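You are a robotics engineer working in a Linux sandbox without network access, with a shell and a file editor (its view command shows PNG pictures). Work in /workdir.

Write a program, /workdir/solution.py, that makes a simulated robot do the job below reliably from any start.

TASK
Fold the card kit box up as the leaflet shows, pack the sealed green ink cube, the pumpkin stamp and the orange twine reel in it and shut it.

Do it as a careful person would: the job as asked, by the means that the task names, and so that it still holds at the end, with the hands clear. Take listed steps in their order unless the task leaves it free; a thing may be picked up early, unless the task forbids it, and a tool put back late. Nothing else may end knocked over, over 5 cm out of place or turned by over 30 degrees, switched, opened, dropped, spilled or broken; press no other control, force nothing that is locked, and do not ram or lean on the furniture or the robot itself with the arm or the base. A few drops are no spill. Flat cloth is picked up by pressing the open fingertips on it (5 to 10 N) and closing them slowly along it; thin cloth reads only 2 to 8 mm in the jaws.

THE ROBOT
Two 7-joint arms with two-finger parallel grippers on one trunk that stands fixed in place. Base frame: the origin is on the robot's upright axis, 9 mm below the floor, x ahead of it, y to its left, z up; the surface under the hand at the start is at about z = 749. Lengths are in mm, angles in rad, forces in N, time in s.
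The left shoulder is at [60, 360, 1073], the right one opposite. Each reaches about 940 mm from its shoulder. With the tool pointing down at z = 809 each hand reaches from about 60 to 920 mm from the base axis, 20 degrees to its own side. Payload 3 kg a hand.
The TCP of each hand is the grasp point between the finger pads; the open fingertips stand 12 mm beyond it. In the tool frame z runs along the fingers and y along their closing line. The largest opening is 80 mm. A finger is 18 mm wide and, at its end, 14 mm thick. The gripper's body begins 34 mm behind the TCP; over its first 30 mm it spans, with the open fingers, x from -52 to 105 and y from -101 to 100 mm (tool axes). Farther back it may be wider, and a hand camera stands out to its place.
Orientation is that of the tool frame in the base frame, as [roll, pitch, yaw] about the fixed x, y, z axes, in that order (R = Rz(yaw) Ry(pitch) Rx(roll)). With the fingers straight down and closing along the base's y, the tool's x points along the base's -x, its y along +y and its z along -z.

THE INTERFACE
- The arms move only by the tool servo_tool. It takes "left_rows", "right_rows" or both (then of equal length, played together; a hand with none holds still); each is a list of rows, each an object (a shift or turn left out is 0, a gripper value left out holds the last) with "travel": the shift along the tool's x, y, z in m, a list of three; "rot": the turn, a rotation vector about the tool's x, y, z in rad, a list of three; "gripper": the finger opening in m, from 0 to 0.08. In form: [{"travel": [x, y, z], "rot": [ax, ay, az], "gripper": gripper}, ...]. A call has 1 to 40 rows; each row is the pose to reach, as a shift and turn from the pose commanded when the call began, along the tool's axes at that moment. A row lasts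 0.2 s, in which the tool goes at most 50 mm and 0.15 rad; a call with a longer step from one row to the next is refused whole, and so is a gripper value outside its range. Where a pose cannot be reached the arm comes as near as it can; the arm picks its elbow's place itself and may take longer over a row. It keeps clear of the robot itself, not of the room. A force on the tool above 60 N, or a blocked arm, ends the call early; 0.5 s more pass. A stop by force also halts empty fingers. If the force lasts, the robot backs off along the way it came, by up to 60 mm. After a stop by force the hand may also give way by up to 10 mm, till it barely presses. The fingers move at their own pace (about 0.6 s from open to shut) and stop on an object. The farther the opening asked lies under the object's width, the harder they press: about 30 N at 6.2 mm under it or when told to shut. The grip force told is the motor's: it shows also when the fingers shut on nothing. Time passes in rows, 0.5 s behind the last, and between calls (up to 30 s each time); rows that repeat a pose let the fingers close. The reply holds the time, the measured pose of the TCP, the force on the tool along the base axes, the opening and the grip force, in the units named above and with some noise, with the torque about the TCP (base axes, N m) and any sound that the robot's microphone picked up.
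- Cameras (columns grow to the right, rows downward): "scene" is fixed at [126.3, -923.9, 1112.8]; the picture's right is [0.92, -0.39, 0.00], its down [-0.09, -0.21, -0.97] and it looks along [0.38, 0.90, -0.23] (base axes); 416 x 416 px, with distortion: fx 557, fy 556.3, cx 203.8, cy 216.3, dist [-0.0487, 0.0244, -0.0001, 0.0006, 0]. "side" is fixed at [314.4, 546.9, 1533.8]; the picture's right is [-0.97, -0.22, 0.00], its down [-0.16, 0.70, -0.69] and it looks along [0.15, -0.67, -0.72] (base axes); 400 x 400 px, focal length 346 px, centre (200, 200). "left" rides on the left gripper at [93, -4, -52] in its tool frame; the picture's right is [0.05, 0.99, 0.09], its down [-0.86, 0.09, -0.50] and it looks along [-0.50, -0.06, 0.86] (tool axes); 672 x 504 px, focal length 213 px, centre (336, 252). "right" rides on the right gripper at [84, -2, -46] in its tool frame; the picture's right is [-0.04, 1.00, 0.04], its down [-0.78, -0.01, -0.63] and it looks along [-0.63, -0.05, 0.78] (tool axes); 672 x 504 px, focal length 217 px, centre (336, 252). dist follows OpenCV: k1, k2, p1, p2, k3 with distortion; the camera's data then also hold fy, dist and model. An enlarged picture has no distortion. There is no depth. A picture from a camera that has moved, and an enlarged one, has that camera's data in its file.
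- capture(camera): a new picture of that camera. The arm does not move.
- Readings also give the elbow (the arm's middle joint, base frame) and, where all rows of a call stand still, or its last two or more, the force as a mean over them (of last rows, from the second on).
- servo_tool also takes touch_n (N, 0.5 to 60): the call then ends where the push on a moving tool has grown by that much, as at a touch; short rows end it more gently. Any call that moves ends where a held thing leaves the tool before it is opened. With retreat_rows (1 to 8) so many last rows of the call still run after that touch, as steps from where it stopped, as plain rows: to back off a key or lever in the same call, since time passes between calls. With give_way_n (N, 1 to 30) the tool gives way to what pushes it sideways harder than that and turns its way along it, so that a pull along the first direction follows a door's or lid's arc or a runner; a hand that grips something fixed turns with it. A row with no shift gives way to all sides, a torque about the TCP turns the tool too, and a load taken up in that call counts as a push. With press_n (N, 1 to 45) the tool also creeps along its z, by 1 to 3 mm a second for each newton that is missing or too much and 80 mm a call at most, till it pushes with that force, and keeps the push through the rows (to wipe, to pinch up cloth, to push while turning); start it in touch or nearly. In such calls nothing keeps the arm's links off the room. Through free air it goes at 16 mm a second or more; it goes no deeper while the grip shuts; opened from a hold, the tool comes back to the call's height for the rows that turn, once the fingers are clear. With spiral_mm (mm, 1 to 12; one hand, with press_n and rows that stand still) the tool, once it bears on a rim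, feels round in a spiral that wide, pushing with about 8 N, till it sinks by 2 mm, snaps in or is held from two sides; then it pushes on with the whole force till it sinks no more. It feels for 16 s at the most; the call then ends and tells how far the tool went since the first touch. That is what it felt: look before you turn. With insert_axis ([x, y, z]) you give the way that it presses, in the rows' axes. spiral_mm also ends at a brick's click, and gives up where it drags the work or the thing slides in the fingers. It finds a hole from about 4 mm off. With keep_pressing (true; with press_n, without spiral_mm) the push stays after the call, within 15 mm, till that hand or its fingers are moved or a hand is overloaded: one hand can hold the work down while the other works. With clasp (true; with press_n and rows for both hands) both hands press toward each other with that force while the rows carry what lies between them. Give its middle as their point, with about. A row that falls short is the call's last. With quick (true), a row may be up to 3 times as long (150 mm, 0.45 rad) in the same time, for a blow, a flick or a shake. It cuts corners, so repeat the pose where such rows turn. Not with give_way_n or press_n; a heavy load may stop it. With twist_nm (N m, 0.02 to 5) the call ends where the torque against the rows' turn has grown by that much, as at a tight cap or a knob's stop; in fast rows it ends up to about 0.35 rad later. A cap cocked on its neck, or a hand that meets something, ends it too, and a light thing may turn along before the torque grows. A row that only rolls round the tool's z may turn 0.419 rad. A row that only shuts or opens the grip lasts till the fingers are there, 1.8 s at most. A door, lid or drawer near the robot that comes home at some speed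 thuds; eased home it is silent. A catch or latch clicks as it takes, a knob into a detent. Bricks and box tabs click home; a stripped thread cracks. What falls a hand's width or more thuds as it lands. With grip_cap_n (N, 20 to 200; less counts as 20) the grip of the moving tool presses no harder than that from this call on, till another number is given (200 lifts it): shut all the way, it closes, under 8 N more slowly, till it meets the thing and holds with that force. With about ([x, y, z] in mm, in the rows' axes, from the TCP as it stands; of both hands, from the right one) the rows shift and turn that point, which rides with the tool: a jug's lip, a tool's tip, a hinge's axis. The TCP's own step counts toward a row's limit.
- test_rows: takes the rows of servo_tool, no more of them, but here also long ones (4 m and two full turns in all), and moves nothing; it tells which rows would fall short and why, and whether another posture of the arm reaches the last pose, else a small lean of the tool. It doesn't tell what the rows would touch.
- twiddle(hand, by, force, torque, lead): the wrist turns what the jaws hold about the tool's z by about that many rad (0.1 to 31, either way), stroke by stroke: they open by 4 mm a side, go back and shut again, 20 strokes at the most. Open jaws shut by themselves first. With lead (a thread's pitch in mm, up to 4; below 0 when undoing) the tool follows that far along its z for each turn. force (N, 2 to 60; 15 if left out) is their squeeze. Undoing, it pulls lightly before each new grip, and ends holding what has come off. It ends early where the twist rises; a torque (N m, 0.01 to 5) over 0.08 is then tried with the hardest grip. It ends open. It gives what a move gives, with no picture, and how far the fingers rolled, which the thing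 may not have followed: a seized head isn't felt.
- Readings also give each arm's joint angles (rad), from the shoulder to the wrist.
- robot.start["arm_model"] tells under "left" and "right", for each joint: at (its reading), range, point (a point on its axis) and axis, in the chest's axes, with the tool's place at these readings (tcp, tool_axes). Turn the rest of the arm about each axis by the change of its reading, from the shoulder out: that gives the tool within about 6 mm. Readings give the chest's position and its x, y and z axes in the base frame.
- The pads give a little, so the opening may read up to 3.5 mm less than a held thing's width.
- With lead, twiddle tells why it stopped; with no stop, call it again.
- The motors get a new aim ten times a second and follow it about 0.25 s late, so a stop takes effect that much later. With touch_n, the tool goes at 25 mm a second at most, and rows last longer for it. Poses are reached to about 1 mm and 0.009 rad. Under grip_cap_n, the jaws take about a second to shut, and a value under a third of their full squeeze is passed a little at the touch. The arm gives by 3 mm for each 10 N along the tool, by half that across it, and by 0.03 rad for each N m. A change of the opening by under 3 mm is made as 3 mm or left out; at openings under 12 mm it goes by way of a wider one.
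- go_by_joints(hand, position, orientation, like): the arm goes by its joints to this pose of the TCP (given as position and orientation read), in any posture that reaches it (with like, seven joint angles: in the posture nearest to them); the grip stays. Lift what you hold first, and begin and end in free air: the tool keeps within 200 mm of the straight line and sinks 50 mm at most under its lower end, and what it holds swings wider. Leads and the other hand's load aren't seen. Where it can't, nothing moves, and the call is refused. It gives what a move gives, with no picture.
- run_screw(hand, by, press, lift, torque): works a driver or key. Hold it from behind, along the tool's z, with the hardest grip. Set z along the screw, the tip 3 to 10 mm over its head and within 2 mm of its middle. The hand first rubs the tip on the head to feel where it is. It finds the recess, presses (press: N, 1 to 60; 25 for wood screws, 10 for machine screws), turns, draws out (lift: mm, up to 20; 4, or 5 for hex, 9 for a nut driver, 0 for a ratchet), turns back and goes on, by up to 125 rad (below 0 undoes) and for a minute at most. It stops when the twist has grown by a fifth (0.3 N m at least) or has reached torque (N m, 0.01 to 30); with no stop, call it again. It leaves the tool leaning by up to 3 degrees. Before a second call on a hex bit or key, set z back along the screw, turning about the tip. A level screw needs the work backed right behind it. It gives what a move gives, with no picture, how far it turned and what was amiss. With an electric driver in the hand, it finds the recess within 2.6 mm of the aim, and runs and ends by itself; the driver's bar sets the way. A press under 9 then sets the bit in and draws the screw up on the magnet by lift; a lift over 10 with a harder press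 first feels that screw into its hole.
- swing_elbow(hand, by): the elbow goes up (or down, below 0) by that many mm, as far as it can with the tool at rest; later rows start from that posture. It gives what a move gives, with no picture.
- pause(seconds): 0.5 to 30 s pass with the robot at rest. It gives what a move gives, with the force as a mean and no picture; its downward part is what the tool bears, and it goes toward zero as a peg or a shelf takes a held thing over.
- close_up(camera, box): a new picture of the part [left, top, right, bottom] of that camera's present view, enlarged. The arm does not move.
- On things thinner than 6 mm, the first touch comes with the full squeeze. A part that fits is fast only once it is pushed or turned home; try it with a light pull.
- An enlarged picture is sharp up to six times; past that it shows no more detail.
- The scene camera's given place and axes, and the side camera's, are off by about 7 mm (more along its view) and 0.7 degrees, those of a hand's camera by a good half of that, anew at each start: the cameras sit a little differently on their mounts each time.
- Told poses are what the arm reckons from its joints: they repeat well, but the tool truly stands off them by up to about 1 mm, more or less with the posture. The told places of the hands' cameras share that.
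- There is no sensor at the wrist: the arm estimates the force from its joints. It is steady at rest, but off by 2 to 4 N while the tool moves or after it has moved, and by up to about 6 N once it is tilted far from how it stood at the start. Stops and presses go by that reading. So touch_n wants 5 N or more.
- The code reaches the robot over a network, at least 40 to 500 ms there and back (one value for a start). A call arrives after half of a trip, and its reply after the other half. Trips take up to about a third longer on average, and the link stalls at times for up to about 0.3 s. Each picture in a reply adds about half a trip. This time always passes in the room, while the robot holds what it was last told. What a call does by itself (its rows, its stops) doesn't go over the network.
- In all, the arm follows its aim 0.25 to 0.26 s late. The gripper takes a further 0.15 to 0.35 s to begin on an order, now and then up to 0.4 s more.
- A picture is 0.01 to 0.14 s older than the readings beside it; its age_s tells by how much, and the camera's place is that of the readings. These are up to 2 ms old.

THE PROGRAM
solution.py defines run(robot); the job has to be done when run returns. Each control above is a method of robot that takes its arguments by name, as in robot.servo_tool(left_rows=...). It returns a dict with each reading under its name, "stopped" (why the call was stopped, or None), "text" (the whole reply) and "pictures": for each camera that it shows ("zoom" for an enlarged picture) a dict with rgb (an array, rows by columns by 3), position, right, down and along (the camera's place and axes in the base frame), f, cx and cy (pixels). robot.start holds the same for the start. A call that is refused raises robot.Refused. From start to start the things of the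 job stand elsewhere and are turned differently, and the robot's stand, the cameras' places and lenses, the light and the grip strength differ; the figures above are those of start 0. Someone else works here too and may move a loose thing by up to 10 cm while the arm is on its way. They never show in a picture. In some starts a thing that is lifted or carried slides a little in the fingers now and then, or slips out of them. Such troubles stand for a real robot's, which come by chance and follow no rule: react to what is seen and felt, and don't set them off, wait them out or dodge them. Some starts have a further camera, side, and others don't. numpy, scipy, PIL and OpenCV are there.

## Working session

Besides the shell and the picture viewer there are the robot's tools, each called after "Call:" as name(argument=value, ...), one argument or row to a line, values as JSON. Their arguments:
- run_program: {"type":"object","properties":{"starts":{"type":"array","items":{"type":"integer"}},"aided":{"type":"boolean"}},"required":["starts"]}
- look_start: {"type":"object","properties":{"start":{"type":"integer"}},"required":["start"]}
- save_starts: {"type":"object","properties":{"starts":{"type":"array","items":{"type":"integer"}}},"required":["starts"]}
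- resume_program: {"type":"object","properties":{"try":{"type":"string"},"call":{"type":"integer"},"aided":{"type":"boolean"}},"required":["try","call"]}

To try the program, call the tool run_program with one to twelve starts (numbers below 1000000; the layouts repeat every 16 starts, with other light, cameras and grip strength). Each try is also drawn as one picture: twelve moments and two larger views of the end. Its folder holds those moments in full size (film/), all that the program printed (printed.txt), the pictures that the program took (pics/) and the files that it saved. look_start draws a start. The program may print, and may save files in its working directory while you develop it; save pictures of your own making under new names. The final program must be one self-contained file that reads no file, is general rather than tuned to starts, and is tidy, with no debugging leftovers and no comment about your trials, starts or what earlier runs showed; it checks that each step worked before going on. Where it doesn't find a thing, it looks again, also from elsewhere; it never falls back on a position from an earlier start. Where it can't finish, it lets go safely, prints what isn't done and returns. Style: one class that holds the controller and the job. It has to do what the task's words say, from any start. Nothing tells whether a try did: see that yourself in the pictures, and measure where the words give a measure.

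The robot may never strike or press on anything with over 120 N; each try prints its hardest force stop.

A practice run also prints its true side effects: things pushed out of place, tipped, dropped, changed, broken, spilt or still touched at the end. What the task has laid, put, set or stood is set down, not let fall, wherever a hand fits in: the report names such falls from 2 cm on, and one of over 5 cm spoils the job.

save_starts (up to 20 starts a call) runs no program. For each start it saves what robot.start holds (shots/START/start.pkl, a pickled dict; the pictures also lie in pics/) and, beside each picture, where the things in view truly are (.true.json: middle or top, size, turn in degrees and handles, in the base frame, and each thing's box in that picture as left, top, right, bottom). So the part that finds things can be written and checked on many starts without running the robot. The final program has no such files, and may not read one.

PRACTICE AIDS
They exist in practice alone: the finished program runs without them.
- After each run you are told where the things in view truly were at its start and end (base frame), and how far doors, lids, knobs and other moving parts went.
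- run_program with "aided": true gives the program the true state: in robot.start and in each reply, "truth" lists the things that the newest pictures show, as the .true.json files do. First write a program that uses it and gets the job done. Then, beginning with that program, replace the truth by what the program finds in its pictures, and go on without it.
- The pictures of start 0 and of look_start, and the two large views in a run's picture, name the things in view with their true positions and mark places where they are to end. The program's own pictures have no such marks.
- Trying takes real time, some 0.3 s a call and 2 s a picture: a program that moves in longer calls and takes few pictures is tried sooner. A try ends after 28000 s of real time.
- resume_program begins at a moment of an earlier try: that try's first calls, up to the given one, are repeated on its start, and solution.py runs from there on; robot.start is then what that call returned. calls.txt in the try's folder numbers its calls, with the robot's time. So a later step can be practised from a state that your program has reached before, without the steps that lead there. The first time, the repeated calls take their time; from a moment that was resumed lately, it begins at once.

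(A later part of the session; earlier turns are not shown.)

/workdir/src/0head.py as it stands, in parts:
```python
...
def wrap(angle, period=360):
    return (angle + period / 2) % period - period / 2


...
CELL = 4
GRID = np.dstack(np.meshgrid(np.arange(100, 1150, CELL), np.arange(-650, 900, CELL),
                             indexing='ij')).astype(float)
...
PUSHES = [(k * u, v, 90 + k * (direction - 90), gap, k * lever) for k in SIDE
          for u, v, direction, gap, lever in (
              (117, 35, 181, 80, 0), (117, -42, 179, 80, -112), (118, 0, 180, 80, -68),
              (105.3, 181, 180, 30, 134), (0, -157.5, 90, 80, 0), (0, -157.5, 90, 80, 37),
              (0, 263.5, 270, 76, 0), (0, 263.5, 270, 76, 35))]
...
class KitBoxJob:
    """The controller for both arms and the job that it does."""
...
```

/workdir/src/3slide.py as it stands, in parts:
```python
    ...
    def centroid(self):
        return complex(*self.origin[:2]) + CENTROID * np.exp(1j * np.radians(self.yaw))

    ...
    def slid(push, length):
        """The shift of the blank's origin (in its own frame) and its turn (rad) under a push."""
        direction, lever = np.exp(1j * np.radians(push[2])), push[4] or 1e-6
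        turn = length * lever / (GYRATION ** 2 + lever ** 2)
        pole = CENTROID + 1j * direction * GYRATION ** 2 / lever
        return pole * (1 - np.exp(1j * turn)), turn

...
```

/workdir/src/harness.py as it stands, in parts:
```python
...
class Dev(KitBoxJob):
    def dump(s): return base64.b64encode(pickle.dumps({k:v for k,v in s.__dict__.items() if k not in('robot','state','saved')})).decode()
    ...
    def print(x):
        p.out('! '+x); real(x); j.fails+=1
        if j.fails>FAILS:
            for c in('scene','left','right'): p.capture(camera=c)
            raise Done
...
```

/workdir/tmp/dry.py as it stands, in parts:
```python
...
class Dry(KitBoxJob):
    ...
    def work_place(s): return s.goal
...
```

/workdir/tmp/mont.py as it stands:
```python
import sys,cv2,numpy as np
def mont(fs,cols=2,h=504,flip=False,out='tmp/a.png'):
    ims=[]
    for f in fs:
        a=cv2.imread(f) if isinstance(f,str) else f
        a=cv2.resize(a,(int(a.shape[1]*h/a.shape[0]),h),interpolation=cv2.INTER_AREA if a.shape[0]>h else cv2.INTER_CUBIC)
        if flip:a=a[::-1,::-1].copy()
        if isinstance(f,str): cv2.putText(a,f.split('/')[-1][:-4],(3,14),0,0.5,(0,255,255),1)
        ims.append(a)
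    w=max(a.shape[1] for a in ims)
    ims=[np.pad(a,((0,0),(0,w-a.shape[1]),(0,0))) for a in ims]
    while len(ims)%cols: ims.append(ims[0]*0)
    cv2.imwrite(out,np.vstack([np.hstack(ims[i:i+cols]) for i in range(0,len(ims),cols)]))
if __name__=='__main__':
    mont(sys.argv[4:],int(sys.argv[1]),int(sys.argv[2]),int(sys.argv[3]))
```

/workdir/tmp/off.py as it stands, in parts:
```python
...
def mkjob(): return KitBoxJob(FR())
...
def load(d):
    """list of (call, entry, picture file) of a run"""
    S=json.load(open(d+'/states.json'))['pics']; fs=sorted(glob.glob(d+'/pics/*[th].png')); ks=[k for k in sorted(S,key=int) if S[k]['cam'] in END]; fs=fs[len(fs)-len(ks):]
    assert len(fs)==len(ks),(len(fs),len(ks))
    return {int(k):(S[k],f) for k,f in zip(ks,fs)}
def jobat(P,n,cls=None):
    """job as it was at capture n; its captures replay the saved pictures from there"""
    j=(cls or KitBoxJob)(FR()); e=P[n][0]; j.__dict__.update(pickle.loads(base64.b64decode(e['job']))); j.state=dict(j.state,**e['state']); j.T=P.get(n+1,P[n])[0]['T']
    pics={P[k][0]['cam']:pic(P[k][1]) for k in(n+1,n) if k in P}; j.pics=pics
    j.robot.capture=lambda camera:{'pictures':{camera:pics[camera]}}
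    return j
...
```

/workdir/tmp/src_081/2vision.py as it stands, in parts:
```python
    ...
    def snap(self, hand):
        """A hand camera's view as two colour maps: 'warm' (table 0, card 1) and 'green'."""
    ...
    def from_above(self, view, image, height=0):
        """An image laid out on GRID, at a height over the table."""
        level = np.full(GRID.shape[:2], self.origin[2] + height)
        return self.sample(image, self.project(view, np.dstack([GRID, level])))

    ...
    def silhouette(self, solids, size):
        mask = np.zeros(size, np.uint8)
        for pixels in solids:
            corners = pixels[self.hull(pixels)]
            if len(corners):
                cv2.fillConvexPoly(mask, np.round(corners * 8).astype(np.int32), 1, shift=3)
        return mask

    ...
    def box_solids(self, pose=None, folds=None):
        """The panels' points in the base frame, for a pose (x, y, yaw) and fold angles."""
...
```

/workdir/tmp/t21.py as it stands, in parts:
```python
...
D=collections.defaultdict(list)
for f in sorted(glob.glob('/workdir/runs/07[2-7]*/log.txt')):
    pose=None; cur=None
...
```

```bash
cd /workdir; cat src/0head.py; cat tmp/t22.py tmp/t28.py tmp/t26.py tmp/off.py
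```

```text
"""Fold the card kit box as its leaflet shows, pack the three goods in it and shut it.

Lengths are in mm, angles in degrees, forces in N.  Waypoints are (TCP, tool axes, finger gap)
in the box's frame: its origin lies on the table under the middle of the box's floor, v points
to the lid, u to the side that is far from the robot once the blank lies at its work place.
The right hand then works at the front of the box and the left hand at its back.
"""
import re

import cv2
import numpy as np
from scipy.spatial.transform import Rotation

LEFT, RIGHT = 'left', 'right'
END = {LEFT: 1, RIGHT: -1}
SIDE = {1: 'far', -1: 'near'}
CARD = 3.0


def vec(*values):
    return np.array(values, float)


def cos(angle):
    return np.cos(np.radians(angle))


def sin(angle):
    return np.sin(np.radians(angle))


def wrap(angle, period=360):
    return (angle + period / 2) % period - period / 2


def rx(a):
    return np.array([[1, 0, 0], [0, cos(a), -sin(a)], [0, sin(a), cos(a)]])


def ry(a):
    return np.array([[cos(a), 0, sin(a)], [0, 1, 0], [-sin(a), 0, cos(a)]])


def rz(a):
    return np.array([[cos(a), -sin(a), 0], [sin(a), cos(a), 0], [0, 0, 1]])


def facing(azimuth, lean_to=0, lean=0):
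    """Tool axes, fingers down, camera toward azimuth, the wrist leaning toward lean_to."""
    return rz(lean_to) @ ry(lean) @ rz(azimuth - lean_to) @ np.diag([1.0, -1.0, -1.0])


def outward(hand, lean):
    """Tool axes with the camera and the wrist's lean toward the hand's own end of the box."""
    return facing(90 * END[hand], 90 * END[hand], lean)


def at(point, axes, gap=None, x=0, y=0, z=12):
    """The waypoint that brings the tool's point (x, y, z), by default the tips, to a point."""
    return vec(*point) - axes @ vec(x, y, z), axes, gap


def rectangle(u0, u1, v0, v1):
    return [(u0, v0), (u1, v0), (u1, v1), (u0, v1)]


def mirrored(half):
    return half + [(-u, v) for u, v in reversed(half)]


def prism(outline, low, high, cuts=1):
    """Points round the foot and the top of an upright prism, each edge cut into pieces."""
    corners = np.array(outline, float)
    ring = np.linspace(corners, np.roll(corners, -1, 0), cuts, endpoint=False).reshape(-1, 2)
    return np.vstack([np.c_[ring, np.full(len(ring), z)] for z in (low, high)])


def pattern():
    """The blank's panels: the parent, a point on the crease, its direction, the rim's points."""
    panels = {
        'floor': (None, (0, 0), (1, 0), rectangle(-76.5, 76.5, -66.5, 66)),
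        'front wall': ('floor', (0, -66.5), (-1, 0), rectangle(-78.5, 78.5, -108.5, -66.5)),
        'wall top': ('front wall', (0, -107.5), (-1, 0), rectangle(-74.5, 74.5, -114.5, -107.5)),
        'inner wall': ('wall top', (0, -114.5), (-1, 0), mirrored([(74, -114.5), (71, -154.5)])),
        'back wall': ('floor', (0, 66), (1, 0), rectangle(-77, 77, 66, 108.5)),
        'lid': ('back wall', (0, 107), (1, 0), rectangle(-73.5, 73.5, 107, 231)),
        'flap': ('lid', (0, 230.5), (1, 0), mirrored([(67.5, 230.5), (55.5, 263.5)])),
    }
    for k, name in SIDE.items():
        halves = {
            'side': ('floor', (76.5, 0), (0, -k), rectangle(76.5, 118, -64, 64)),
            'front ear': (f'{name} side', (0, -63.5), (-1, 0),
                          [(80, -63.5), (116, -63.5), (116, -96), (106, -117), (80, -117)]),
            'back ear': (f'{name} side', (0, 63.5), (1, 0),
                         [(80, 63.5), (116, 63.5), (116, 91), (106, 112), (80, 112)]),
            'tab': ('inner wall', (0, -154.5), (-1, 0), rectangle(26, 58, -157.5, -154)),
            'wing': ('lid', (73.5, 0), (0, -k), [(73.5, 114.5), (82, 118), (93, 129.5),
                                                 (105.3, 150.5), (105.3, 212), (73.5, 224)]),
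        }
        for part, (parent, (u, v), axis, outline) in halves.items():
            panels[f'{name} {part}'] = (parent, (k * u, v), axis, [(k * a, b) for a, b in outline])
    return {name: (*panel[:3], prism(panel[3], 0, CARD, 4)) for name, panel in panels.items()}


PANELS = pattern()
TRAY = prism(rectangle(-57, 57, -121, 121), 0, 0)
CELL = 4
GRID = np.dstack(np.meshgrid(np.arange(100, 1150, CELL), np.arange(-650, 900, CELL),
                             indexing='ij')).astype(float)

# Two-finger pushes on the flat blank's rim: u, v, direction, finger gap, and the lever of the
# push about the blank's centroid, which decides how sharply the blank turns as it slides.
CENTROID, GYRATION = 47j, 138
PUSHES = [(k * u, v, 90 + k * (direction - 90), gap, k * lever) for k in SIDE
          for u, v, direction, gap, lever in (
              (117, 35, 181, 80, 0), (117, -42, 179, 80, -112), (118, 0, 180, 80, -68),
              (105.3, 181, 180, 30, 134), (0, -157.5, 90, 80, 0), (0, -157.5, 90, 80, 37),
              (0, 263.5, 270, 76, 0), (0, 263.5, 270, 76, 35))]

# The goods' shapes, their usual length, width and height on each face that they can lie on,
# and their places in the box: u, v and the hand's azimuths.
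CUBE, STAMP, REEL = 'ink cube', 'stamp', 'twine reel'
BLOCK = prism(rectangle(-1, 1, -1, 1), -1, 1, 4) / 2
DRUM = prism([(cos(a), sin(a)) for a in range(0, 360, 20)], -1, 1) / 2
FACES = {CUBE: ((33, 33, 22), (33, 22, 33)), STAMP: ((44, 32, 24), (44, 24, 32), (32, 24, 44)),
         REEL: ((38, 38, 26), (38, 26, 38))}
PLACES = {CUBE: (0, 30, (270,)), STAMP: (-39, -7, (180, 360)), REEL: (41, -4, (180, 360))}


class KitBoxJob:
    """The controller for both arms and the job that it does."""

    def __init__(self, robot):
        self.robot = robot
        self.state = robot.start
        self.arm_model = robot.start['arm_model']
        self.aim = {hand: self.measured(hand) for hand in END}
        self.origin = vec(0, 0, 740)
        self.yaw = 0.0
        self.folds = dict.fromkeys(PANELS, 0.0)
        self.locked = {}
        self.tried = set()
        self.packed = {}
        self.clicks = 0
        self.white = {}
        self.mount = {hand: np.zeros(6) for hand in END}
        self.tray = None
        self.clearance = {}

from off import *
import re,glob
from multiprocessing import Pool
R={}
for d in sorted(glob.glob('/workdir/runs/07[78]_*')+glob.glob('/workdir/runs/081_*')):
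    P=json.load(open(d+'/states.json'))['pics']; e=[P[k] for k in sorted(P,key=int) if P[k]['tag'].startswith('locate')][0]
    R[int(d.split('start')[1])%16]=(e['job'],)
def one(k):
    out=[]
    for seed in range(int(sys.argv[1])):
        g=np.random.default_rng(seed); j=mkjob(); j.__dict__.update(pickle.loads(base64.b64decode(R[k][0]))); goal=j.work_place()
        for n in range(20):
            if j.misplacement(complex(*j.origin[:2]),np.radians(j.yaw),goal)<9: break
            try: p,L=j.plan_pushes(goal)[0]
            except RuntimeError: n=-1; break
            s,t=j.slid(p,L); j.origin+=rz(j.yaw)@(s.real,s.imag,0); j.origin[:2]+=g.normal(0,.03*L+1,2); j.yaw+=np.degrees(t)*g.normal(1,.08)+g.normal(0,.5)
        out.append(n); T=time.process_time()
    return f'{k}:{out}'
if __name__=='__main__':
    with Pool(2) as p: print(' '.join(p.map(one,[k for k in sorted(R) if not sys.argv[2:] or str(k) in sys.argv[2:]],1)))
from off import *
import re,glob
from multiprocessing import Pool
R={}
for d in sorted(glob.glob('/workdir/runs/07[78]_*')+glob.glob('/workdir/runs/081_*')):
    P=json.load(open(d+'/states.json'))['pics']; e=[P[k] for k in sorted(P,key=int) if P[k]['tag'].startswith('locate')][0]
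    R[int(d.split('start')[1])%16]=(e['job'],)
def one(k):
    out=[]
    for seed in range(int(sys.argv[1])):
        g=np.random.default_rng(seed); j=mkjob(); j.__dict__.update(pickle.loads(base64.b64decode(R[k][0]))); goal=j.work_place()
        for n in range(20):
            if j.misplacement(complex(*j.origin[:2]),np.radians(j.yaw),goal)<9: break
            try: pl=j.plan_pushes(goal); p,L=pl[0]
            except RuntimeError: n=-1; print(j.origin,j.yaw,j.room('rim',np.array(j.centroid())),j.centroid()); break
            print(k,j.origin[:2].round(),round(j.yaw),goal,p[:2],p[4],L,len(pl),round(time.process_time()));s,t=j.slid(p,L); j.origin+=rz(j.yaw)@(s.real,s.imag,0); j.origin[:2]+=g.normal(0,.03*L+1,2); j.yaw+=np.degrees(t)*g.normal(1,.08)+g.normal(0,.5)
        out.append(n); T=time.process_time()
    return f'{k}:{out}'
if __name__=='__main__':
    with Pool(4) as p: print(' '.join(p.map(one,[k for k in sorted(R) if not sys.argv[2:] or str(k) in sys.argv[2:]],1)))
from off import *
ims=[]
for r,n in (('081_start104',86),('081_start107',139),('077_start27',None),('081_start105',None)):
    P=load('/workdir/runs/'+r); n=n or [k for k in P if P[k][0]['tag'].startswith('locate')][0]; j=jobat(P,n)
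    im=np.dstack([(j.clearance[k]<1)*200 for k in('tray','rim','tall')]).astype('u1')
    m=j.silhouette([(s[:,:2]-GRID[0,0])[:,::-1]/CELL for s in j.box_solids()],GRID.shape[:2]); im[m>0]|=np.uint8(100)
    ims.append(im[::-1,::-1][40:,20:330].copy()); print(r,j.tray,j.work_place())
mont(ims,4,200,out='/workdir/tmp/a.png')
"""offline use of the vision code on saved pictures"""
import sys,pickle,time; sys.path.insert(0,'/workdir/tmp'); from ld import *
from mont import mont
exec(''.join(open(f).read() for f in sorted(glob.glob('/workdir/src/[0-8]*.py'))))
np.set_printoptions(precision=2,suppress=True,linewidth=200)
class FR:
    def __init__(s): s.start=pickle.load(open('/workdir/shots/1/start.pkl','rb'))
    def capture(s,camera): return {'pictures':{camera:s.p}}
def mkjob(): return KitBoxJob(FR())
def view(j,f,S=None):
    h='left' if 'left' in f else 'right'; j.robot.p=p=pic(f)
    if S is not None:
        def err(z):
            R=Rotation.from_euler('xyz',z['st'][h+'_orientation']).as_matrix(); return np.linalg.norm(z['st'][h+'_position']+R@[88,0,-48]-p['position'])+.01*abs(z['n']-int(f.split('/')[-1][:3]))
        j.state=dict(j.state,**min(S.values(),key=err)['st'])
    v=j.snap(h); v['rgb']=p['rgb']; return v
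def overlay(j,v,solids):
    m=j.silhouette([j.project(v,s) for s in solids],v['warm'].shape); im=np.clip(v['rgb']/j.white[v['hand']]*1.2,0,255).astype('u1')
    im[np.isnan(v['warm'])]//=np.array([2,2,1],'u1'); im[m>cv2.erode(m,None)]=(0,255,0); return im[:,:,::-1].copy()
import base64
def load(d):
    """list of (call, entry, picture file) of a run"""
    S=json.load(open(d+'/states.json'))['pics']; fs=sorted(glob.glob(d+'/pics/*[th].png')); ks=[k for k in sorted(S,key=int) if S[k]['cam'] in END]; fs=fs[len(fs)-len(ks):]
    assert len(fs)==len(ks),(len(fs),len(ks))
    return {int(k):(S[k],f) for k,f in zip(ks,fs)}
def jobat(P,n,cls=None):
    """job as it was at capture n; its captures replay the saved pictures from there"""
    j=(cls or KitBoxJob)(FR()); e=P[n][0]; j.__dict__.update(pickle.loads(base64.b64decode(e['job']))); j.state=dict(j.state,**e['state']); j.T=P.get(n+1,P[n])[0]['T']
    pics={P[k][0]['cam']:pic(P[k][1]) for k in(n+1,n) if k in P}; j.pics=pics
    j.robot.capture=lambda camera:{'pictures':{camera:pics[camera]}}
    return j
def show(j): return [overlay(j,dict(j.snap(h),rgb=j.pics[h]['rgb']),j.box_solids()) for h in END if h in j.pics]
```

```bash
cd /workdir/tmp; cat > t29.py <<'E'
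from off import *
ims=[]
P=load('/workdir/runs/086_start120')
ks=[k for k in P if P[k][0]['tag'].startswith('locate')]
print(ks)
for n in (ks[0],ks[17],ks[34],ks[51]):
    j=jobat(P,n)
    im=np.dstack([(j.clearance[k]<1)*200 for k in('tray','rim','tall')]).astype('u1')
    m=j.silhouette([(s[:,:2]-GRID[0,0])[:,::-1]/CELL for s in j.box_solids()],GRID.shape[:2]); im[m>0]|=np.uint8(100)
    g=j.work_place(); j.origin[:2]=g.real,g.imag; j.yaw=0
    m=j.silhouette([(s[:,:2]-GRID[0,0])[:,::-1]/CELL for s in j.box_solids()],GRID.shape[:2]); im[m>cv2.erode(m,None)]=255
    ims.append(im[::-1,::-1][40:,20:330].copy()); print(j.tray,g)
mont(ims,2,400,out='/workdir/tmp/a.png')
E
python3 t29.py; ls /workdir/runs/086_start120 /workdir/runs/086_start120/pics | head -30
```

```text
[16, 24, 32, 40, 49, 57, 65, 73, 82, 90, 98, 106, 115, 123, 132, 140, 148, 167, 175, 183, 191, 199, 207, 215, 223, 231, 239, 247, 255, 263, 271, 279, 287, 295, 314, 322, 330, 338, 346, 354, 362, 370, 378, 386, 394, 402, 410, 418, 426, 434, 442, 461, 469, 477, 485, 494, 502, 510, 518, 534, 535, 555, 556, 576, 577, 591, 592, 606, 607, 636, 641, 642, 661, 666, 667, 686, 691, 692, 711, 716, 717, 736, 741, 742, 761, 766, 767, 786, 791, 792, 811]
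[ 444. -106.  104.] (498+170j)
[ 444. -110.  104.] (516+164j)
[ 444. -106.  104.] (514+170j)
[ 428. -162.   80.] (516+130j)
/workdir/runs/086_start120:
calls.txt
film
film.png
log.txt
pics
printed.txt
solution.py
states.json

/workdir/runs/086_start120/pics:
000_left.json
000_left.png
000_right.json
000_right.png
000_scene.json
000_scene.png
000_side.json
000_side.png
003_left.json
003_left.png
004_right.json
004_right.png
008_left.json
008_left.png
010_left.json
010_left.png
013_left.json
013_left.png
019_left.json
```

View /workdir/tmp/a.png

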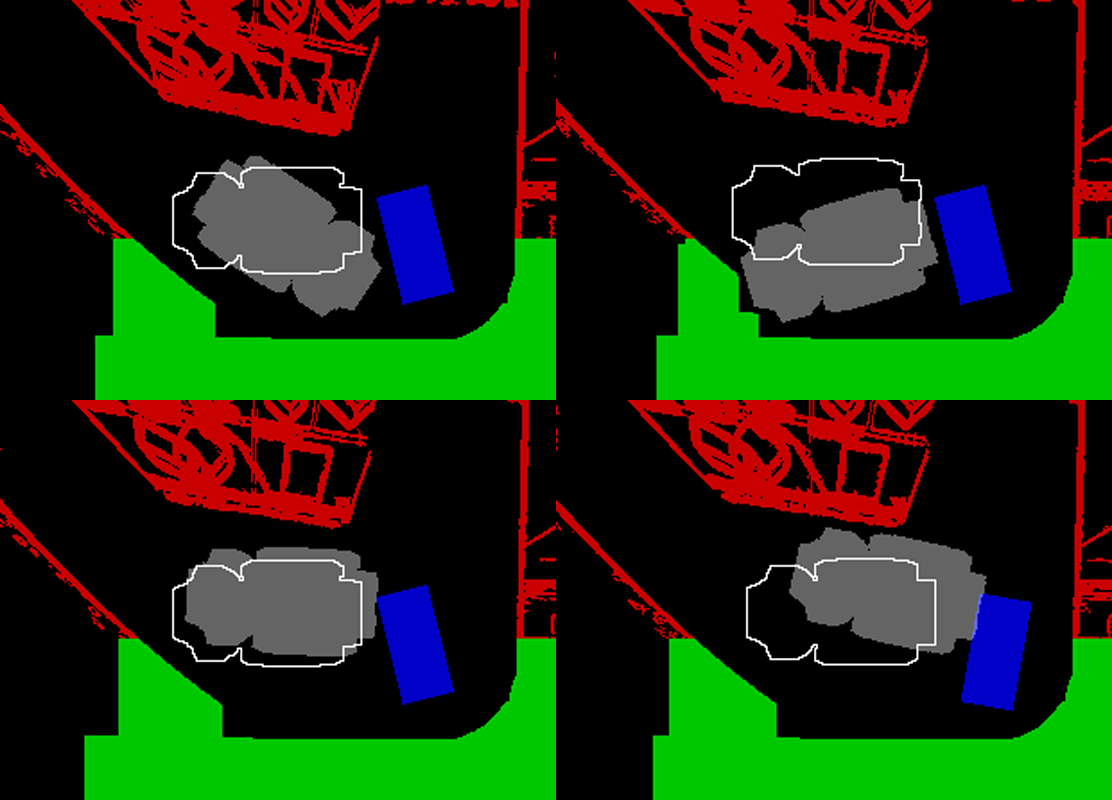

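```bash
cd /workdir/tmp; grep -n -A32 "def map_table" ../src/2vision.py; grep -n -A8 "def room" ../src/*.py; cat > t30.py <<'E'
from off import *
import re,glob
R={}
for d in sorted(glob.glob('/workdir/runs/07[78]_*')+glob.glob('/workdir/runs/08[16]_*')):
    P=json.load(open(d+'/states.json'))['pics']; e=[P[k] for k in sorted(P,key=int) if P[k]['tag'].startswith('locate')][0]
    R[int(d.split('start')[1])%16]=pickle.loads(base64.b64decode(e['job']))
pickle.dump(R,open('maps.pkl','wb'))
ims=[]
for k in sorted(R):
    j=mkjob(); j.__dict__.update(R[k]); g=j.work_place(); print(k,np.round(j.centroid()),round(j.yaw),j.tray,g)
    im=np.dstack([(j.clearance[k]<1)*200 for k in('tray','rim','tall')]).astype('u1')
    m=j.silhouette([(s[:,:2]-GRID[0,0])[:,::-1]/CELL for s in j.box_solids()],GRID.shape[:2]); im[m>0]|=np.uint8(100)
    j.origin=j.origin.copy(); j.origin[:2]=g.real,g.imag; j.yaw=0
    m=j.silhouette([(s[:,:2]-GRID[0,0])[:,::-1]/CELL for s in j.box_solids()],GRID.shape[:2]); im[m>cv2.erode(m,None)]=255
    ims.append(im[::-1,::-1][40:,20:330].copy())
mont(ims,4,200,out='/workdir/tmp/a.png')
# model errors
E=[]
for d in sorted(glob.glob('/workdir/runs/08[16]_*')):
    L=[l for l in open(d+'/log.txt') if l.startswith(('~ locate','~ plan'))]
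    for a,p,b in zip(L,L[1:],L[2:]):
        if p.startswith('~ plan') and 'at[' in a and 'at[' in b:
            f=lambda l:[float(x) for x in re.findall(r'-?\d+\.?\d*',l.split(' at')[1])[:4]]
            A,B=f(a),f(b); u,v,lev,ln=eval(p[p.index('['):])[0]
            ps=[q for q in PUSHES if (q[0],q[1],q[4])==(u,v,lev)]
            if not ps: continue
            s,t=KitBoxJob.slid(ps[0],ln); pr=complex(*A[:2])+s*np.exp(1j*np.radians(A[3])); 
            e=(complex(*B[:2])-pr)*np.exp(-1j*np.radians(B[3]+ps[0][2]))
            E.append((abs(u),v,abs(lev),ln,e.real,e.imag,wrap(B[3]-A[3]-np.degrees(t))*np.sign(lev or 1)))
E=np.array(E)
for key in sorted(set(map(tuple,E[:,:3]))):
    for lo,hi in((0,40),(40,400)):
        m=(E[:,:3]==key).all(1)&(E[:,3]>lo)&(E[:,3]<=hi)
        if m.any(): print(np.array(key),hi,m.sum(),np.median(E[m,4:],0),E[m,4:].std(0))
E
python3 t30.py
```

```text
258:    def map_table(self, views):
259-        """Distance maps to the tray, to tall things (leaflet, wall) and to the table's rim."""
260-        def cover(solids, margin):
261-            cells = [(solid[:, :2] - GRID[0, 0])[:, ::-1] / CELL for solid in solids]
262-            return distance(self.silhouette(cells, GRID.shape[:2]) > 0) <= margin
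263-
264-        def distance(taken):
265-            return cv2.distanceTransform((~taken).astype(np.uint8), cv2.DIST_L2, 5) * CELL
266-
267-        tray = [TRAY @ rz(self.tray[2]).T + self.tray]
268-        rough = np.fmax.reduce([self.from_above(view, view['rough']) for view in views]) > 0.024
269-        rough &= ~cover(self.box_solids(), 16) & ~cover(tray, 40)
270-        _, labels, stats, _ = cv2.connectedComponentsWithStats(rough.astype(np.uint8))
271-        rough &= stats[labels, cv2.CC_STAT_AREA] > 15
272-        near = GRID[..., 0] < 460
273-        beyond = np.logical_or.accumulate((rough & near)[::-1])[::-1].astype(np.uint8)
274-        beyond = cv2.morphologyEx(beyond, cv2.MORPH_CLOSE, np.ones((1, 75))) > 0
275-        self.clearance = {'tray': distance(cover(tray, 0)), 'tall': distance(rough & ~near),
276-                          'rim': distance(beyond)}
277-
278-    def room(self, kind, spots):
279-        """Clearance at spots on the table that are given as complex numbers x + iy."""
280-        cells = np.round((np.stack([spots.real, spots.imag], -1) - GRID[0, 0]) / CELL).astype(int)
281-        cells = np.clip(cells, 0, np.subtract(GRID.shape[:2], 1))
282-        return self.clearance[kind][cells[..., 0], cells[..., 1]]
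283-
../src/2vision.py:278:    def room(self, kind, spots):
../src/2vision.py-279-        """Clearance at spots on the table that are given as complex numbers x + iy."""
../src/2vision.py-280-        cells = np.round((np.stack([spots.real, spots.imag], -1) - GRID[0, 0]) / CELL).astype(int)
../src/2vision.py-281-        cells = np.clip(cells, 0, np.subtract(GRID.shape[:2], 1))
../src/2vision.py-282-        return self.clearance[kind][cells[..., 0], cells[..., 1]]
../src/2vision.py-283-
--
../src/5pack.py:164:        def room(place):
../src/5pack.py-165-            u, v, azimuths = place
../src/5pack.py-166-            jaws = complex(u, v) + np.exp(1j * np.radians(azimuths[0] + 90)) * vec(-20, 0, 20)
../src/5pack.py-167-            return min([38] + [abs(jaws - other).min() for other in self.packed.values()])
../src/5pack.py-168-
../src/5pack.py-169-        u, v, azimuths = max([PLACES[name], *PLACES.values()], key=room)
../src/5pack.py-170-        return u, v, min(azimuths, key=lambda azimuth: abs(azimuth - self.azimuth(RIGHT)))
../src/5pack.py-171-
../src/5pack.py-172-    def cross_wall(self, name, held, u, v, azimuth):
0 (495-23j) 88 [ 408. -238.   64.] (524+130j)
1 (439+246j) 0 [492. -90.  84.] (484+170j)
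2 (606+192j) 97 [ 592. -134.  100.] (524+130j)
3 (531+163j) 60 [ 484. -150.   84.] (524+130j)
4 (491+102j) 102 [ 504. -190.   12.] (524+132j)
5 (449+255j) -44 [ 528. -102.   52.] (524+210j)
6 (544+157j) 73 [ 640. -138.   84.] (524+130j)
7 (568+150j) 53 [ 528. -150.  108.] (524+132j)
8 (463+182j) 147 [ 444. -106.  104.] (498+170j)
9 (668+130j) -90 [ 668. -158.   72.] (542+130j)
10 (580+222j) 26 [608. -78.  88.] (524+172j)
11 (431+342j) 38 [560.  -2.  20.] (470+316j)
12 (593+162j) -38 [ 568. -202.  156.] (524+130j)
13 (617+52j) -63 [ 656. -270.  128.] (524+130j)
14 (542+231j) -69 [ 448. -110.   32.] (524+212j)
15 (539+174j) -109 [ 560. -122.  128.] (524+188j)
[   0.  -157.5   37. ] 40 2 [-1.25  0.92 -0.23] [0.2  0.92 0.31]
[   0.  -157.5   37. ] 400 8 [-1.69  2.66 -0.23] [0.95 7.5  0.67]
[  0.  263.5   0. ] 40 1 [0.08 2.87 0.8 ] [0. 0. 0.]
[  0.  263.5  35. ] 40 9 [ 1.25  0.27 -0.28] [0.67 0.96 0.17]
[  0.  263.5  35. ] 400 10 [ 1.13  2.79 -0.64] [3.35 9.92 2.39]
[105.3 181.  134. ] 40 38 [ 0.18 -0.08 -0.12] [0.7  1.23 0.17]
[105.3 181.  134. ] 400 26 [ 5.17 -1.64 -1.72] [6.99 9.33 2.57]
[117. -42. 112.] 40 10 [ 0.46  0.7  -0.35] [0.75 1.1  0.36]
[117. -42. 112.] 400 21 [ 0.76  0.36 -0.75] [0.99 9.63 2.48]
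[117.  35.   0.] 40 13 [0.19 0.43 0.2 ] [0.43 0.84 0.31]
[117.  35.   0.] 400 25 [ 0.01 -0.52 -0.  ] [17.52  3.33  1.31]
[118.   0.  68.] 40 7 [ 0.38  0.27 -0.16] [0.76 1.61 0.15]
[118.   0.  68.] 400 14 [-0.11  1.8  -0.19] [4.37 7.7  0.72]
```

View /workdir/tmp/a.png

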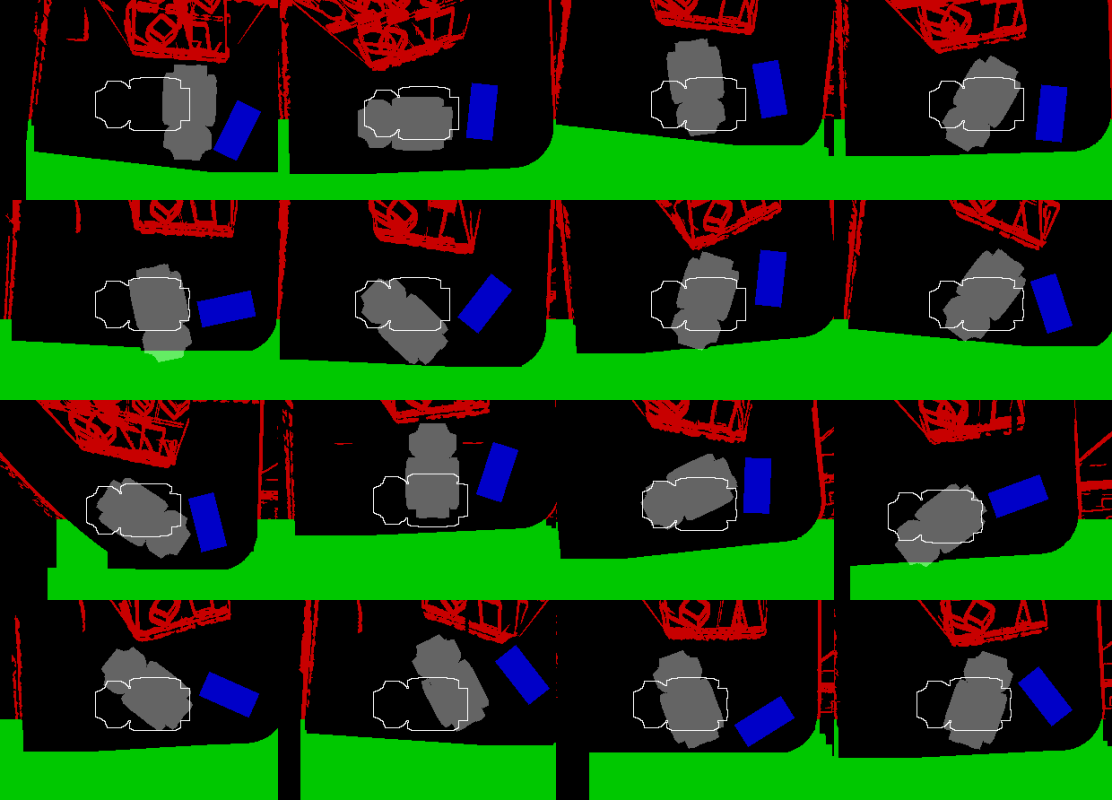

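```bash
cd /workdir/tmp; sed -i 's/e.real,e.imag,wrap/e.real,e.imag*np.sign(lev or 1),wrap/' t30.py; cat >> t30.py <<'E'
for r in E[np.lexsort(E.T[[3,2,1,0]])]:
    if r[3]>90: print(r.round(1).tolist(),end=' ')
E
python3 t30.py | tail -1 | sed 's/\.0//g; s/, / /g'; python3 mont.py 3 330 0 ../runs/086_start120/pics/003_left.png ../runs/086_start120/pics/000_side.png ../runs/086_start120/pics/000_scene.png
```

```text
[0 -157.5 37 96 -1.7 2.1 -1] [0 -157.5 37 104 -1.8 -0.5 0.1] [0 -157.5 37 153 -1.8 14.9 -0.3] [0 -157.5 37 153 0.4 9.3 -0.7] [0 -157.5 37 200 -2.9 15.2 -2.1] [0 263.5 35 96 0 3.2 0] [0 263.5 35 96 11.3 -31.5 -8.1] [0 263.5 35 127 0.1 -2.3 -0.9] [0 263.5 35 127 0.8 3.8 -0.1] [0 263.5 35 144 1.4 5.4 -0.4] [0 263.5 35 153 1.5 1.9 -0.8] [0 263.5 35 153 1.4 6.1 -1.6] [0 263.5 35 153 1.8 6 -0.4] [0 263.5 35 190 -1.4 3.4 -3.6] [105.3 181 134 96 5.4 8.3 -2.1] [105.3 181 134 104 4.3 10.5 -1.2] [105.3 181 134 119 7.5 8.7 -1.8] [105.3 181 134 127 4.9 13.1 -1.7] [105.3 181 134 127 9.3 4.6 -2.9] [105.3 181 134 127 6.9 6.7 -2] [105.3 181 134 153 14.4 15.2 -4.8] [105.3 181 134 162 8.5 11.4 -2.9] [105.3 181 134 171 4.8 5.1 -0.9] [105.3 181 134 171 8.5 14.6 -3.2] [105.3 181 134 181 12.6 16.6 -4.1] [105.3 181 134 242 6 12.4 -8.5] [105.3 181 134 276 20.4 3.1 -5.3] [105.3 181 134 288 18.8 8.3 -6.4] [105.3 181 134 300 13.9 1.2 -3.4] [105.3 181 134 300 32.4 21.8 -10.8] [117 -42 112 96 0.5 5.7 -0.6] [117 -42 112 104 0.8 8.3 -1.1] [117 -42 112 104 0.9 1.5 -0.2] [117 -42 112 111 2.2 2.1 -1.3] [117 -42 112 111 1.6 2.8 -0.7] [117 -42 112 119 0.1 10.8 -0.3] [117 -42 112 119 2.6 2.5 -2.4] [117 -42 112 119 1.4 8.3 -0.5] [117 -42 112 119 0.7 9.3 -0.3] [117 -42 112 119 -0.1 8.5 -0.3] [117 -42 112 127 0 3.3 0.5] [117 -42 112 210 3 3.3 -1] [117 -42 112 221 -0.1 2.8 -0.8] [117 -42 112 231 -0.3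 16.3 -2.9] [117 -42 112 242 1.9 19.6 -5.4] [117 -42 112 253 2.4 19.7 -10.3] [117 -42 112 265 0.8 19.1 -5.8] [117 35 0 104 -0.1 0.4 -0.2] [117 35 0 104 0.6 0.2 0.1] [117 35 0 119 0.8 -1.2 0.6] [117 35 0 119 -0.2 -1.5 -0] [117 35 0 127 0.3 -1.7 -0] [117 35 0 136 0.5 -0.3 -0.6] [117 35 0 136 -0.1 -1.1 -0.1] [117 35 0 162 0.6 0.5 0.7] [117 35 0 181 -0.1 0.5 -0] [117 35 0 200 -1 -1.1 -0.1] [117 35 0 210 -0.9 -15.2 -6.4] [117 35 0 253 0.3 4.6 0.6] [117 35 0 276 -0.8 -1.9 -0] [118 0 68 104 -0.5 4.9 -0.2] [118 0 68 111 0.2 -4.3 -0.3] [118 0 68 111 -1 3.3 -0.3] [118 0 68 119 0.3 9.6 0.1] [118 0 68 119 -0.1 3.7 -0.2] [118 0 68 119 -0.2 5.6 -0.1] [118 0 68 136 0.1 6.8 -0.3] [118 0 68 153 0.9 11.3 -0.2] [118 0 68 221 -0.3 21.9 -0.5] [118 0 68 231 -0.1 -3.1 0.1] 
```

View /workdir/tmp/a.png

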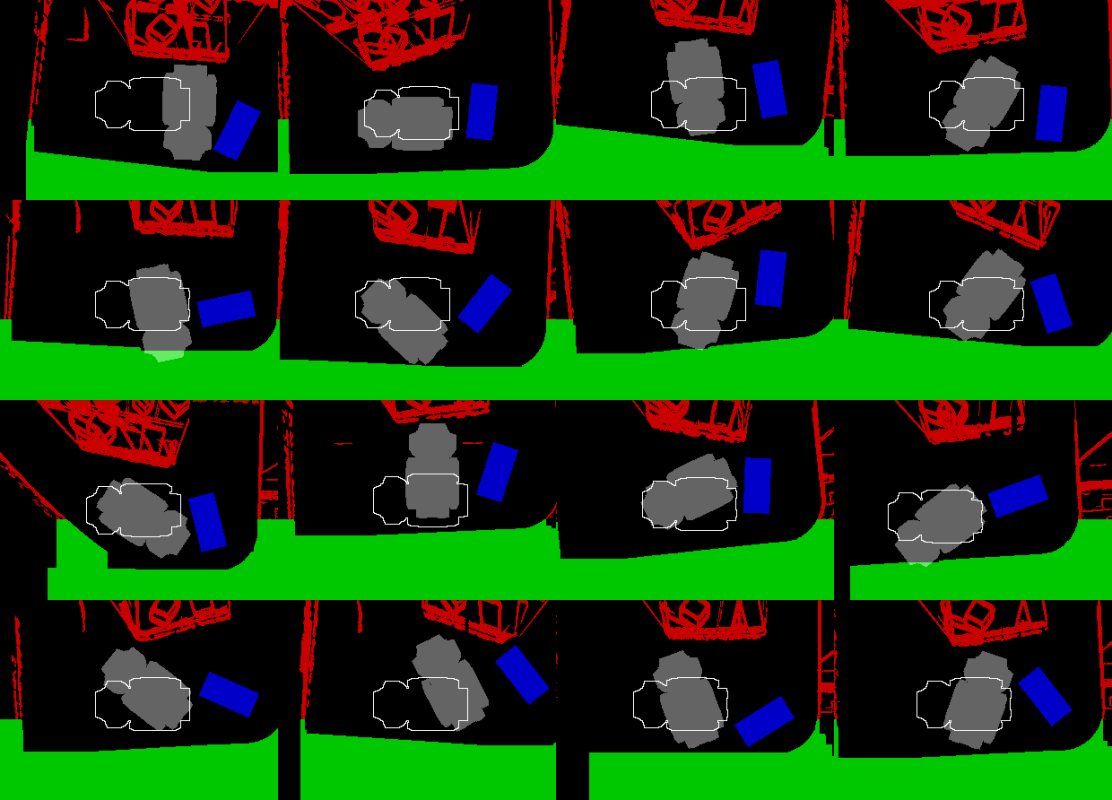

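```bash
cd /workdir/tmp; python3 -c "
from mont import mont
import cv2
d='../runs/086_start120/pics/'
mont([cv2.imread(d+f) for f in ('003_left.png','000_side.png')],2,400,out='/workdir/tmp/a.png')"
```

```text
(no output)
```

View /workdir/tmp/a.png

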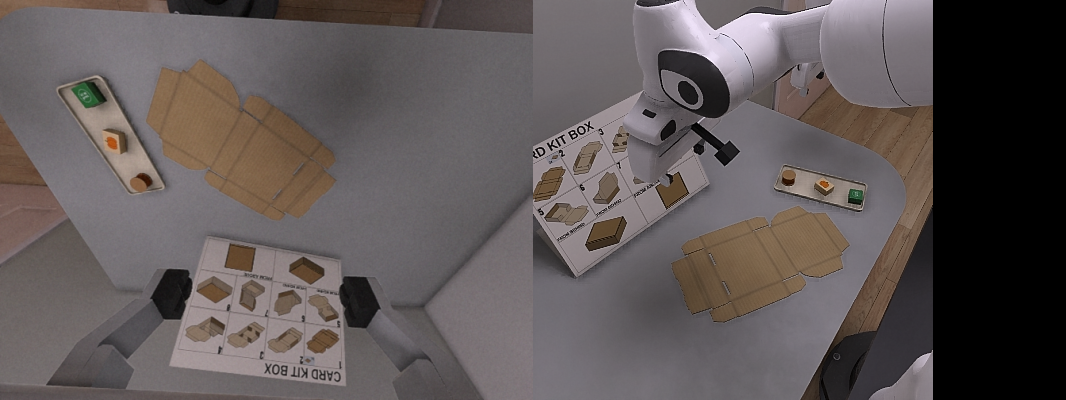

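```bash
cd /workdir/tmp; sed -n 1,75p ../src/2vision.py; cat > t31.py <<'E'
from off import *
P=load('/workdir/runs/086_start120'); j=jobat(P,16); ims=[]
for n in (3,4):
    e,f=P[n]; j.state=dict(j.state,**e['state']); p=pic(f); j.robot.capture=lambda camera:{'pictures':{camera:p}}
    v=j.snap(e['cam']); a=j.from_above(v,v['rough']); 
    top=np.dstack([j.from_above(v,p['rgb'][...,c].astype('f4')) for c in (2,1,0)]); top=np.nan_to_num(top).astype('u1'); top[a>0.024]=(0,0,255)
    ims+=[top[::-1,::-1].copy(),p['rgb'][:,:,::-1].copy()]
mont(ims,2,330,out='/workdir/tmp/a.png')
E
python3 t31.py
```

```text
    # ------------------------------------------------------------------ seeing

    def snap(self, hand):
        """A hand camera's view as two colour maps: 'warm' (table 0, card 1) and 'green'."""
        picture = self.robot.capture(camera=hand)['pictures'][hand]
        view = {key: picture[key] for key in ('position', 'f', 'cx', 'cy')}
        view.update(hand=hand, axes=np.c_[picture['right'], picture['down'], picture['along']])
        rgb = cv2.GaussianBlur(picture['rgb'].astype(np.float32), (0, 0), 0.8)
        if hand not in self.white:
            self.white[hand] = self.table_colour(view, rgb)
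        red, green, blue = np.log(rgb / self.white[hand] + 4).transpose(2, 0, 1)
        hands = [self.project(view, part) for owner in END for part in self.hand_parts(owner, hand)]
        hidden = cv2.dilate(self.silhouette(hands, red.shape), np.ones((13, 13))) > 0
        shade = cv2.GaussianBlur(np.log(rgb.mean(2) + 8), (0, 0), 0.9)
        maps = dict(warm=2 * (red - blue), green=3 * (green - red),
                    rough=np.hypot(*np.gradient(shade)))
        view.update({key: np.where(hidden, np.nan, image).astype(np.float32)
                     for key, image in maps.items()})
        return view

    def table_colour(self, view, rgb):
        """The bare table's colour, the least warm of the common ones before the robot."""
        x, y = GRID.transpose(2, 0, 1)
        seen = self.from_above(view, rgb)[(abs(x - 580) < 160) & (abs(y - 120) < 400)]
        seen = seen[np.isfinite(seen).all(1)]
        warmth = np.log((seen[:, 0] + 1) / (seen[:, 2] + 1))
        colour = seen[abs(warmth - np.percentile(warmth, 25)) < 0.05].mean(0)
        return colour / colour.mean()

    def hand_parts(self, hand, seen_by):
        """Convex blocks round the parts of a hand that may hide something."""
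        half = self.state[f'{hand}_finger_gap'] / 2
        parts = [prism(rectangle(-22, 22, -102, 102), -100, -34, 8)]
        for k in SIDE:
            tip = prism(rectangle(-9, 9, k * half, k * (half + 15)), -5, 12)
            parts.append(np.vstack([tip, prism(rectangle(-11, 11, k * half, k * (half + 27)),
                                               -34, -22)]))
        if hand != seen_by:
            parts += [prism(rectangle(-52, 50, -50, 50), -300, -55, 4),
                      prism(rectangle(-33, 33, -102, 102), -100, -50, 4),
                      prism(rectangle(20, 110, -28, 28), -85, -30, 4)]
        position, axes = self.measured(hand)
        return [part @ axes.T + position for part in parts]

    def project(self, view, points, mount=None):
        """Pixels of base-frame points, allowing for the camera's true seat; NaN behind it."""
        mount = self.mount[view['hand']] if mount is None else mount
        local = (points - view['position']) @ view['axes'] - mount[:3]
        local = local - np.cross(np.radians(mount[3:]), local)
        depth = np.where(local[..., 2:] > 10, local[..., 2:], np.nan)
        return local[..., :2] / depth * view['f'] + (view['cx'], view['cy'])

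    @staticmethod
    def sample(image, pixels):
        return cv2.remap(image, np.nan_to_num(pixels, nan=-9).astype(np.float32), None,
                         cv2.INTER_LINEAR, borderValue=(np.nan,) * 3)

    def from_above(self, view, image, height=0):
        """An image laid out on GRID, at a height over the table."""
        level = np.full(GRID.shape[:2], self.origin[2] + height)
        return self.sample(image, self.project(view, np.dstack([GRID, level])))

    def plan_view(self, views, key, height=0):
        """The mean of the views' maps from above; NaN where none of them sees."""
        maps = np.array([self.from_above(view, view[key], height) for view in views])
        count = np.isfinite(maps).sum(0)
        return np.nansum(maps, 0) / np.where(count, count, np.nan)

    @staticmethod
    def hull(pixels):
        """Indices of the projected points that make up their convex outline."""
        ahead = np.flatnonzero(np.isfinite(pixels[:, 0]))
        if len(ahead) < 3:
            return ahead[:0]
        return ahead[cv2.convexHull(pixels[ahead].astype(np.float32), returnPoints=False).ravel()]
```

View /workdir/tmp/a.png

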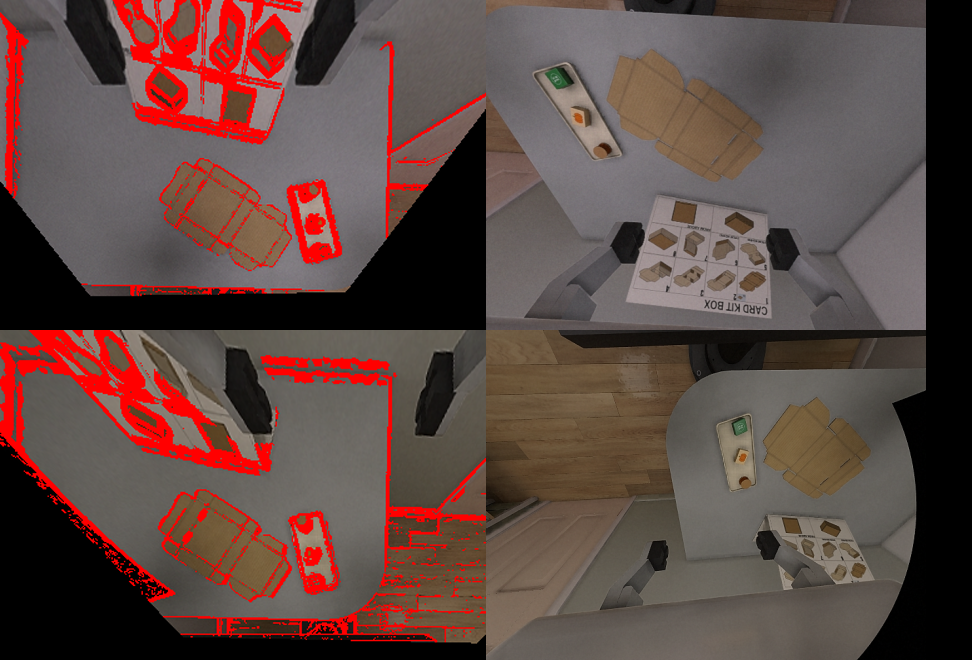

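```bash
cd /workdir/tmp; cat > t32.py <<'E'
import cv2,glob,numpy as np,json
for d in sorted(glob.glob('/workdir/runs/07[78]_*')+glob.glob('/workdir/runs/08[16]_*'),key=lambda d:int(d.split('start')[1])%16):
    o=[]
    for h in('left','right'):
        im=cv2.imread(f'{d}/pics/000_{h}.png'); m=cv2.blur(im.astype('f4').mean(2),(15,15))
        o.append(f'{(m<12).mean():.3f}/{m.min():.0f}/{np.median(m):.0f}')
    print(d.split('start')[1],*o,end=' | ')
im=cv2.imread('/workdir/runs/086_start120/pics/004_right.png'); print(im[350:450,650:670].mean((0,1)),im[350:450,650:670].std((0,1)))
import pickle
E
python3 t32.py; python3 -c "
from mont import mont
import cv2,glob
f=sorted(glob.glob('../runs/086_start120/pics/*right.png')); g=sorted(glob.glob('../runs/081_start104/pics/*right.png'))
mont([cv2.imread(x) for x in (f[0],f[6],f[-1],g[0],g[3],g[-1])],3,220,out='/workdir/tmp/a.png')"
```

```text
96 0.000/26/137 0.000/33/143 | 97 0.000/21/125 0.000/14/102 | 98 0.000/20/105 0.000/23/108 | 114 0.000/17/107 0.000/22/126 | 99 0.000/25/141 0.000/31/151 | 100 0.000/17/113 0.000/16/119 | 116 0.000/25/131 0.000/25/124 | 101 0.000/30/151 0.000/29/144 | 102 0.000/28/140 0.000/35/162 | 119 0.000/23/114 0.000/15/98 | 103 0.000/26/135 0.000/24/118 | 104 0.000/34/150 0.000/26/120 | 104 0.000/34/150 0.000/26/120 | 120 0.000/24/111 0.036/0/85 | 25 0.000/23/122 0.000/28/156 | 105 0.000/14/102 0.000/24/116 | 121 0.000/22/118 0.000/29/137 | 106 0.000/19/105 0.000/13/100 | 27 0.000/21/111 0.000/11/109 | 123 0.001/11/113 0.000/19/139 | 107 0.000/20/107 0.000/25/122 | 28 0.000/36/149 0.000/30/136 | 124 0.000/27/131 0.000/13/109 | 108 0.000/20/108 0.000/22/116 | 29 0.000/27/146 0.000/17/122 | 109 0.000/24/142 0.000/19/111 | 30 0.000/24/135 0.000/23/128 | 110 0.000/21/114 0.000/16/107 | 31 0.000/16/98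 0.000/15/92 | 111 0.000/19/105 0.000/21/112 | 127 0.000/17/109 0.000/22/124 | [0.548  0.5785 0.556 ] [0.8448053  0.88024869 0.84490473]Traceback (most recent call last):
  File "<string>", line 5, in <module>
    mont([cv2.imread(x) for x in (f[0],f[6],f[-1],g[0],g[3],g[-1])],3,220,out='/workdir/tmp/a.png')
                                                       ~^^^
IndexError: list index out of range
```

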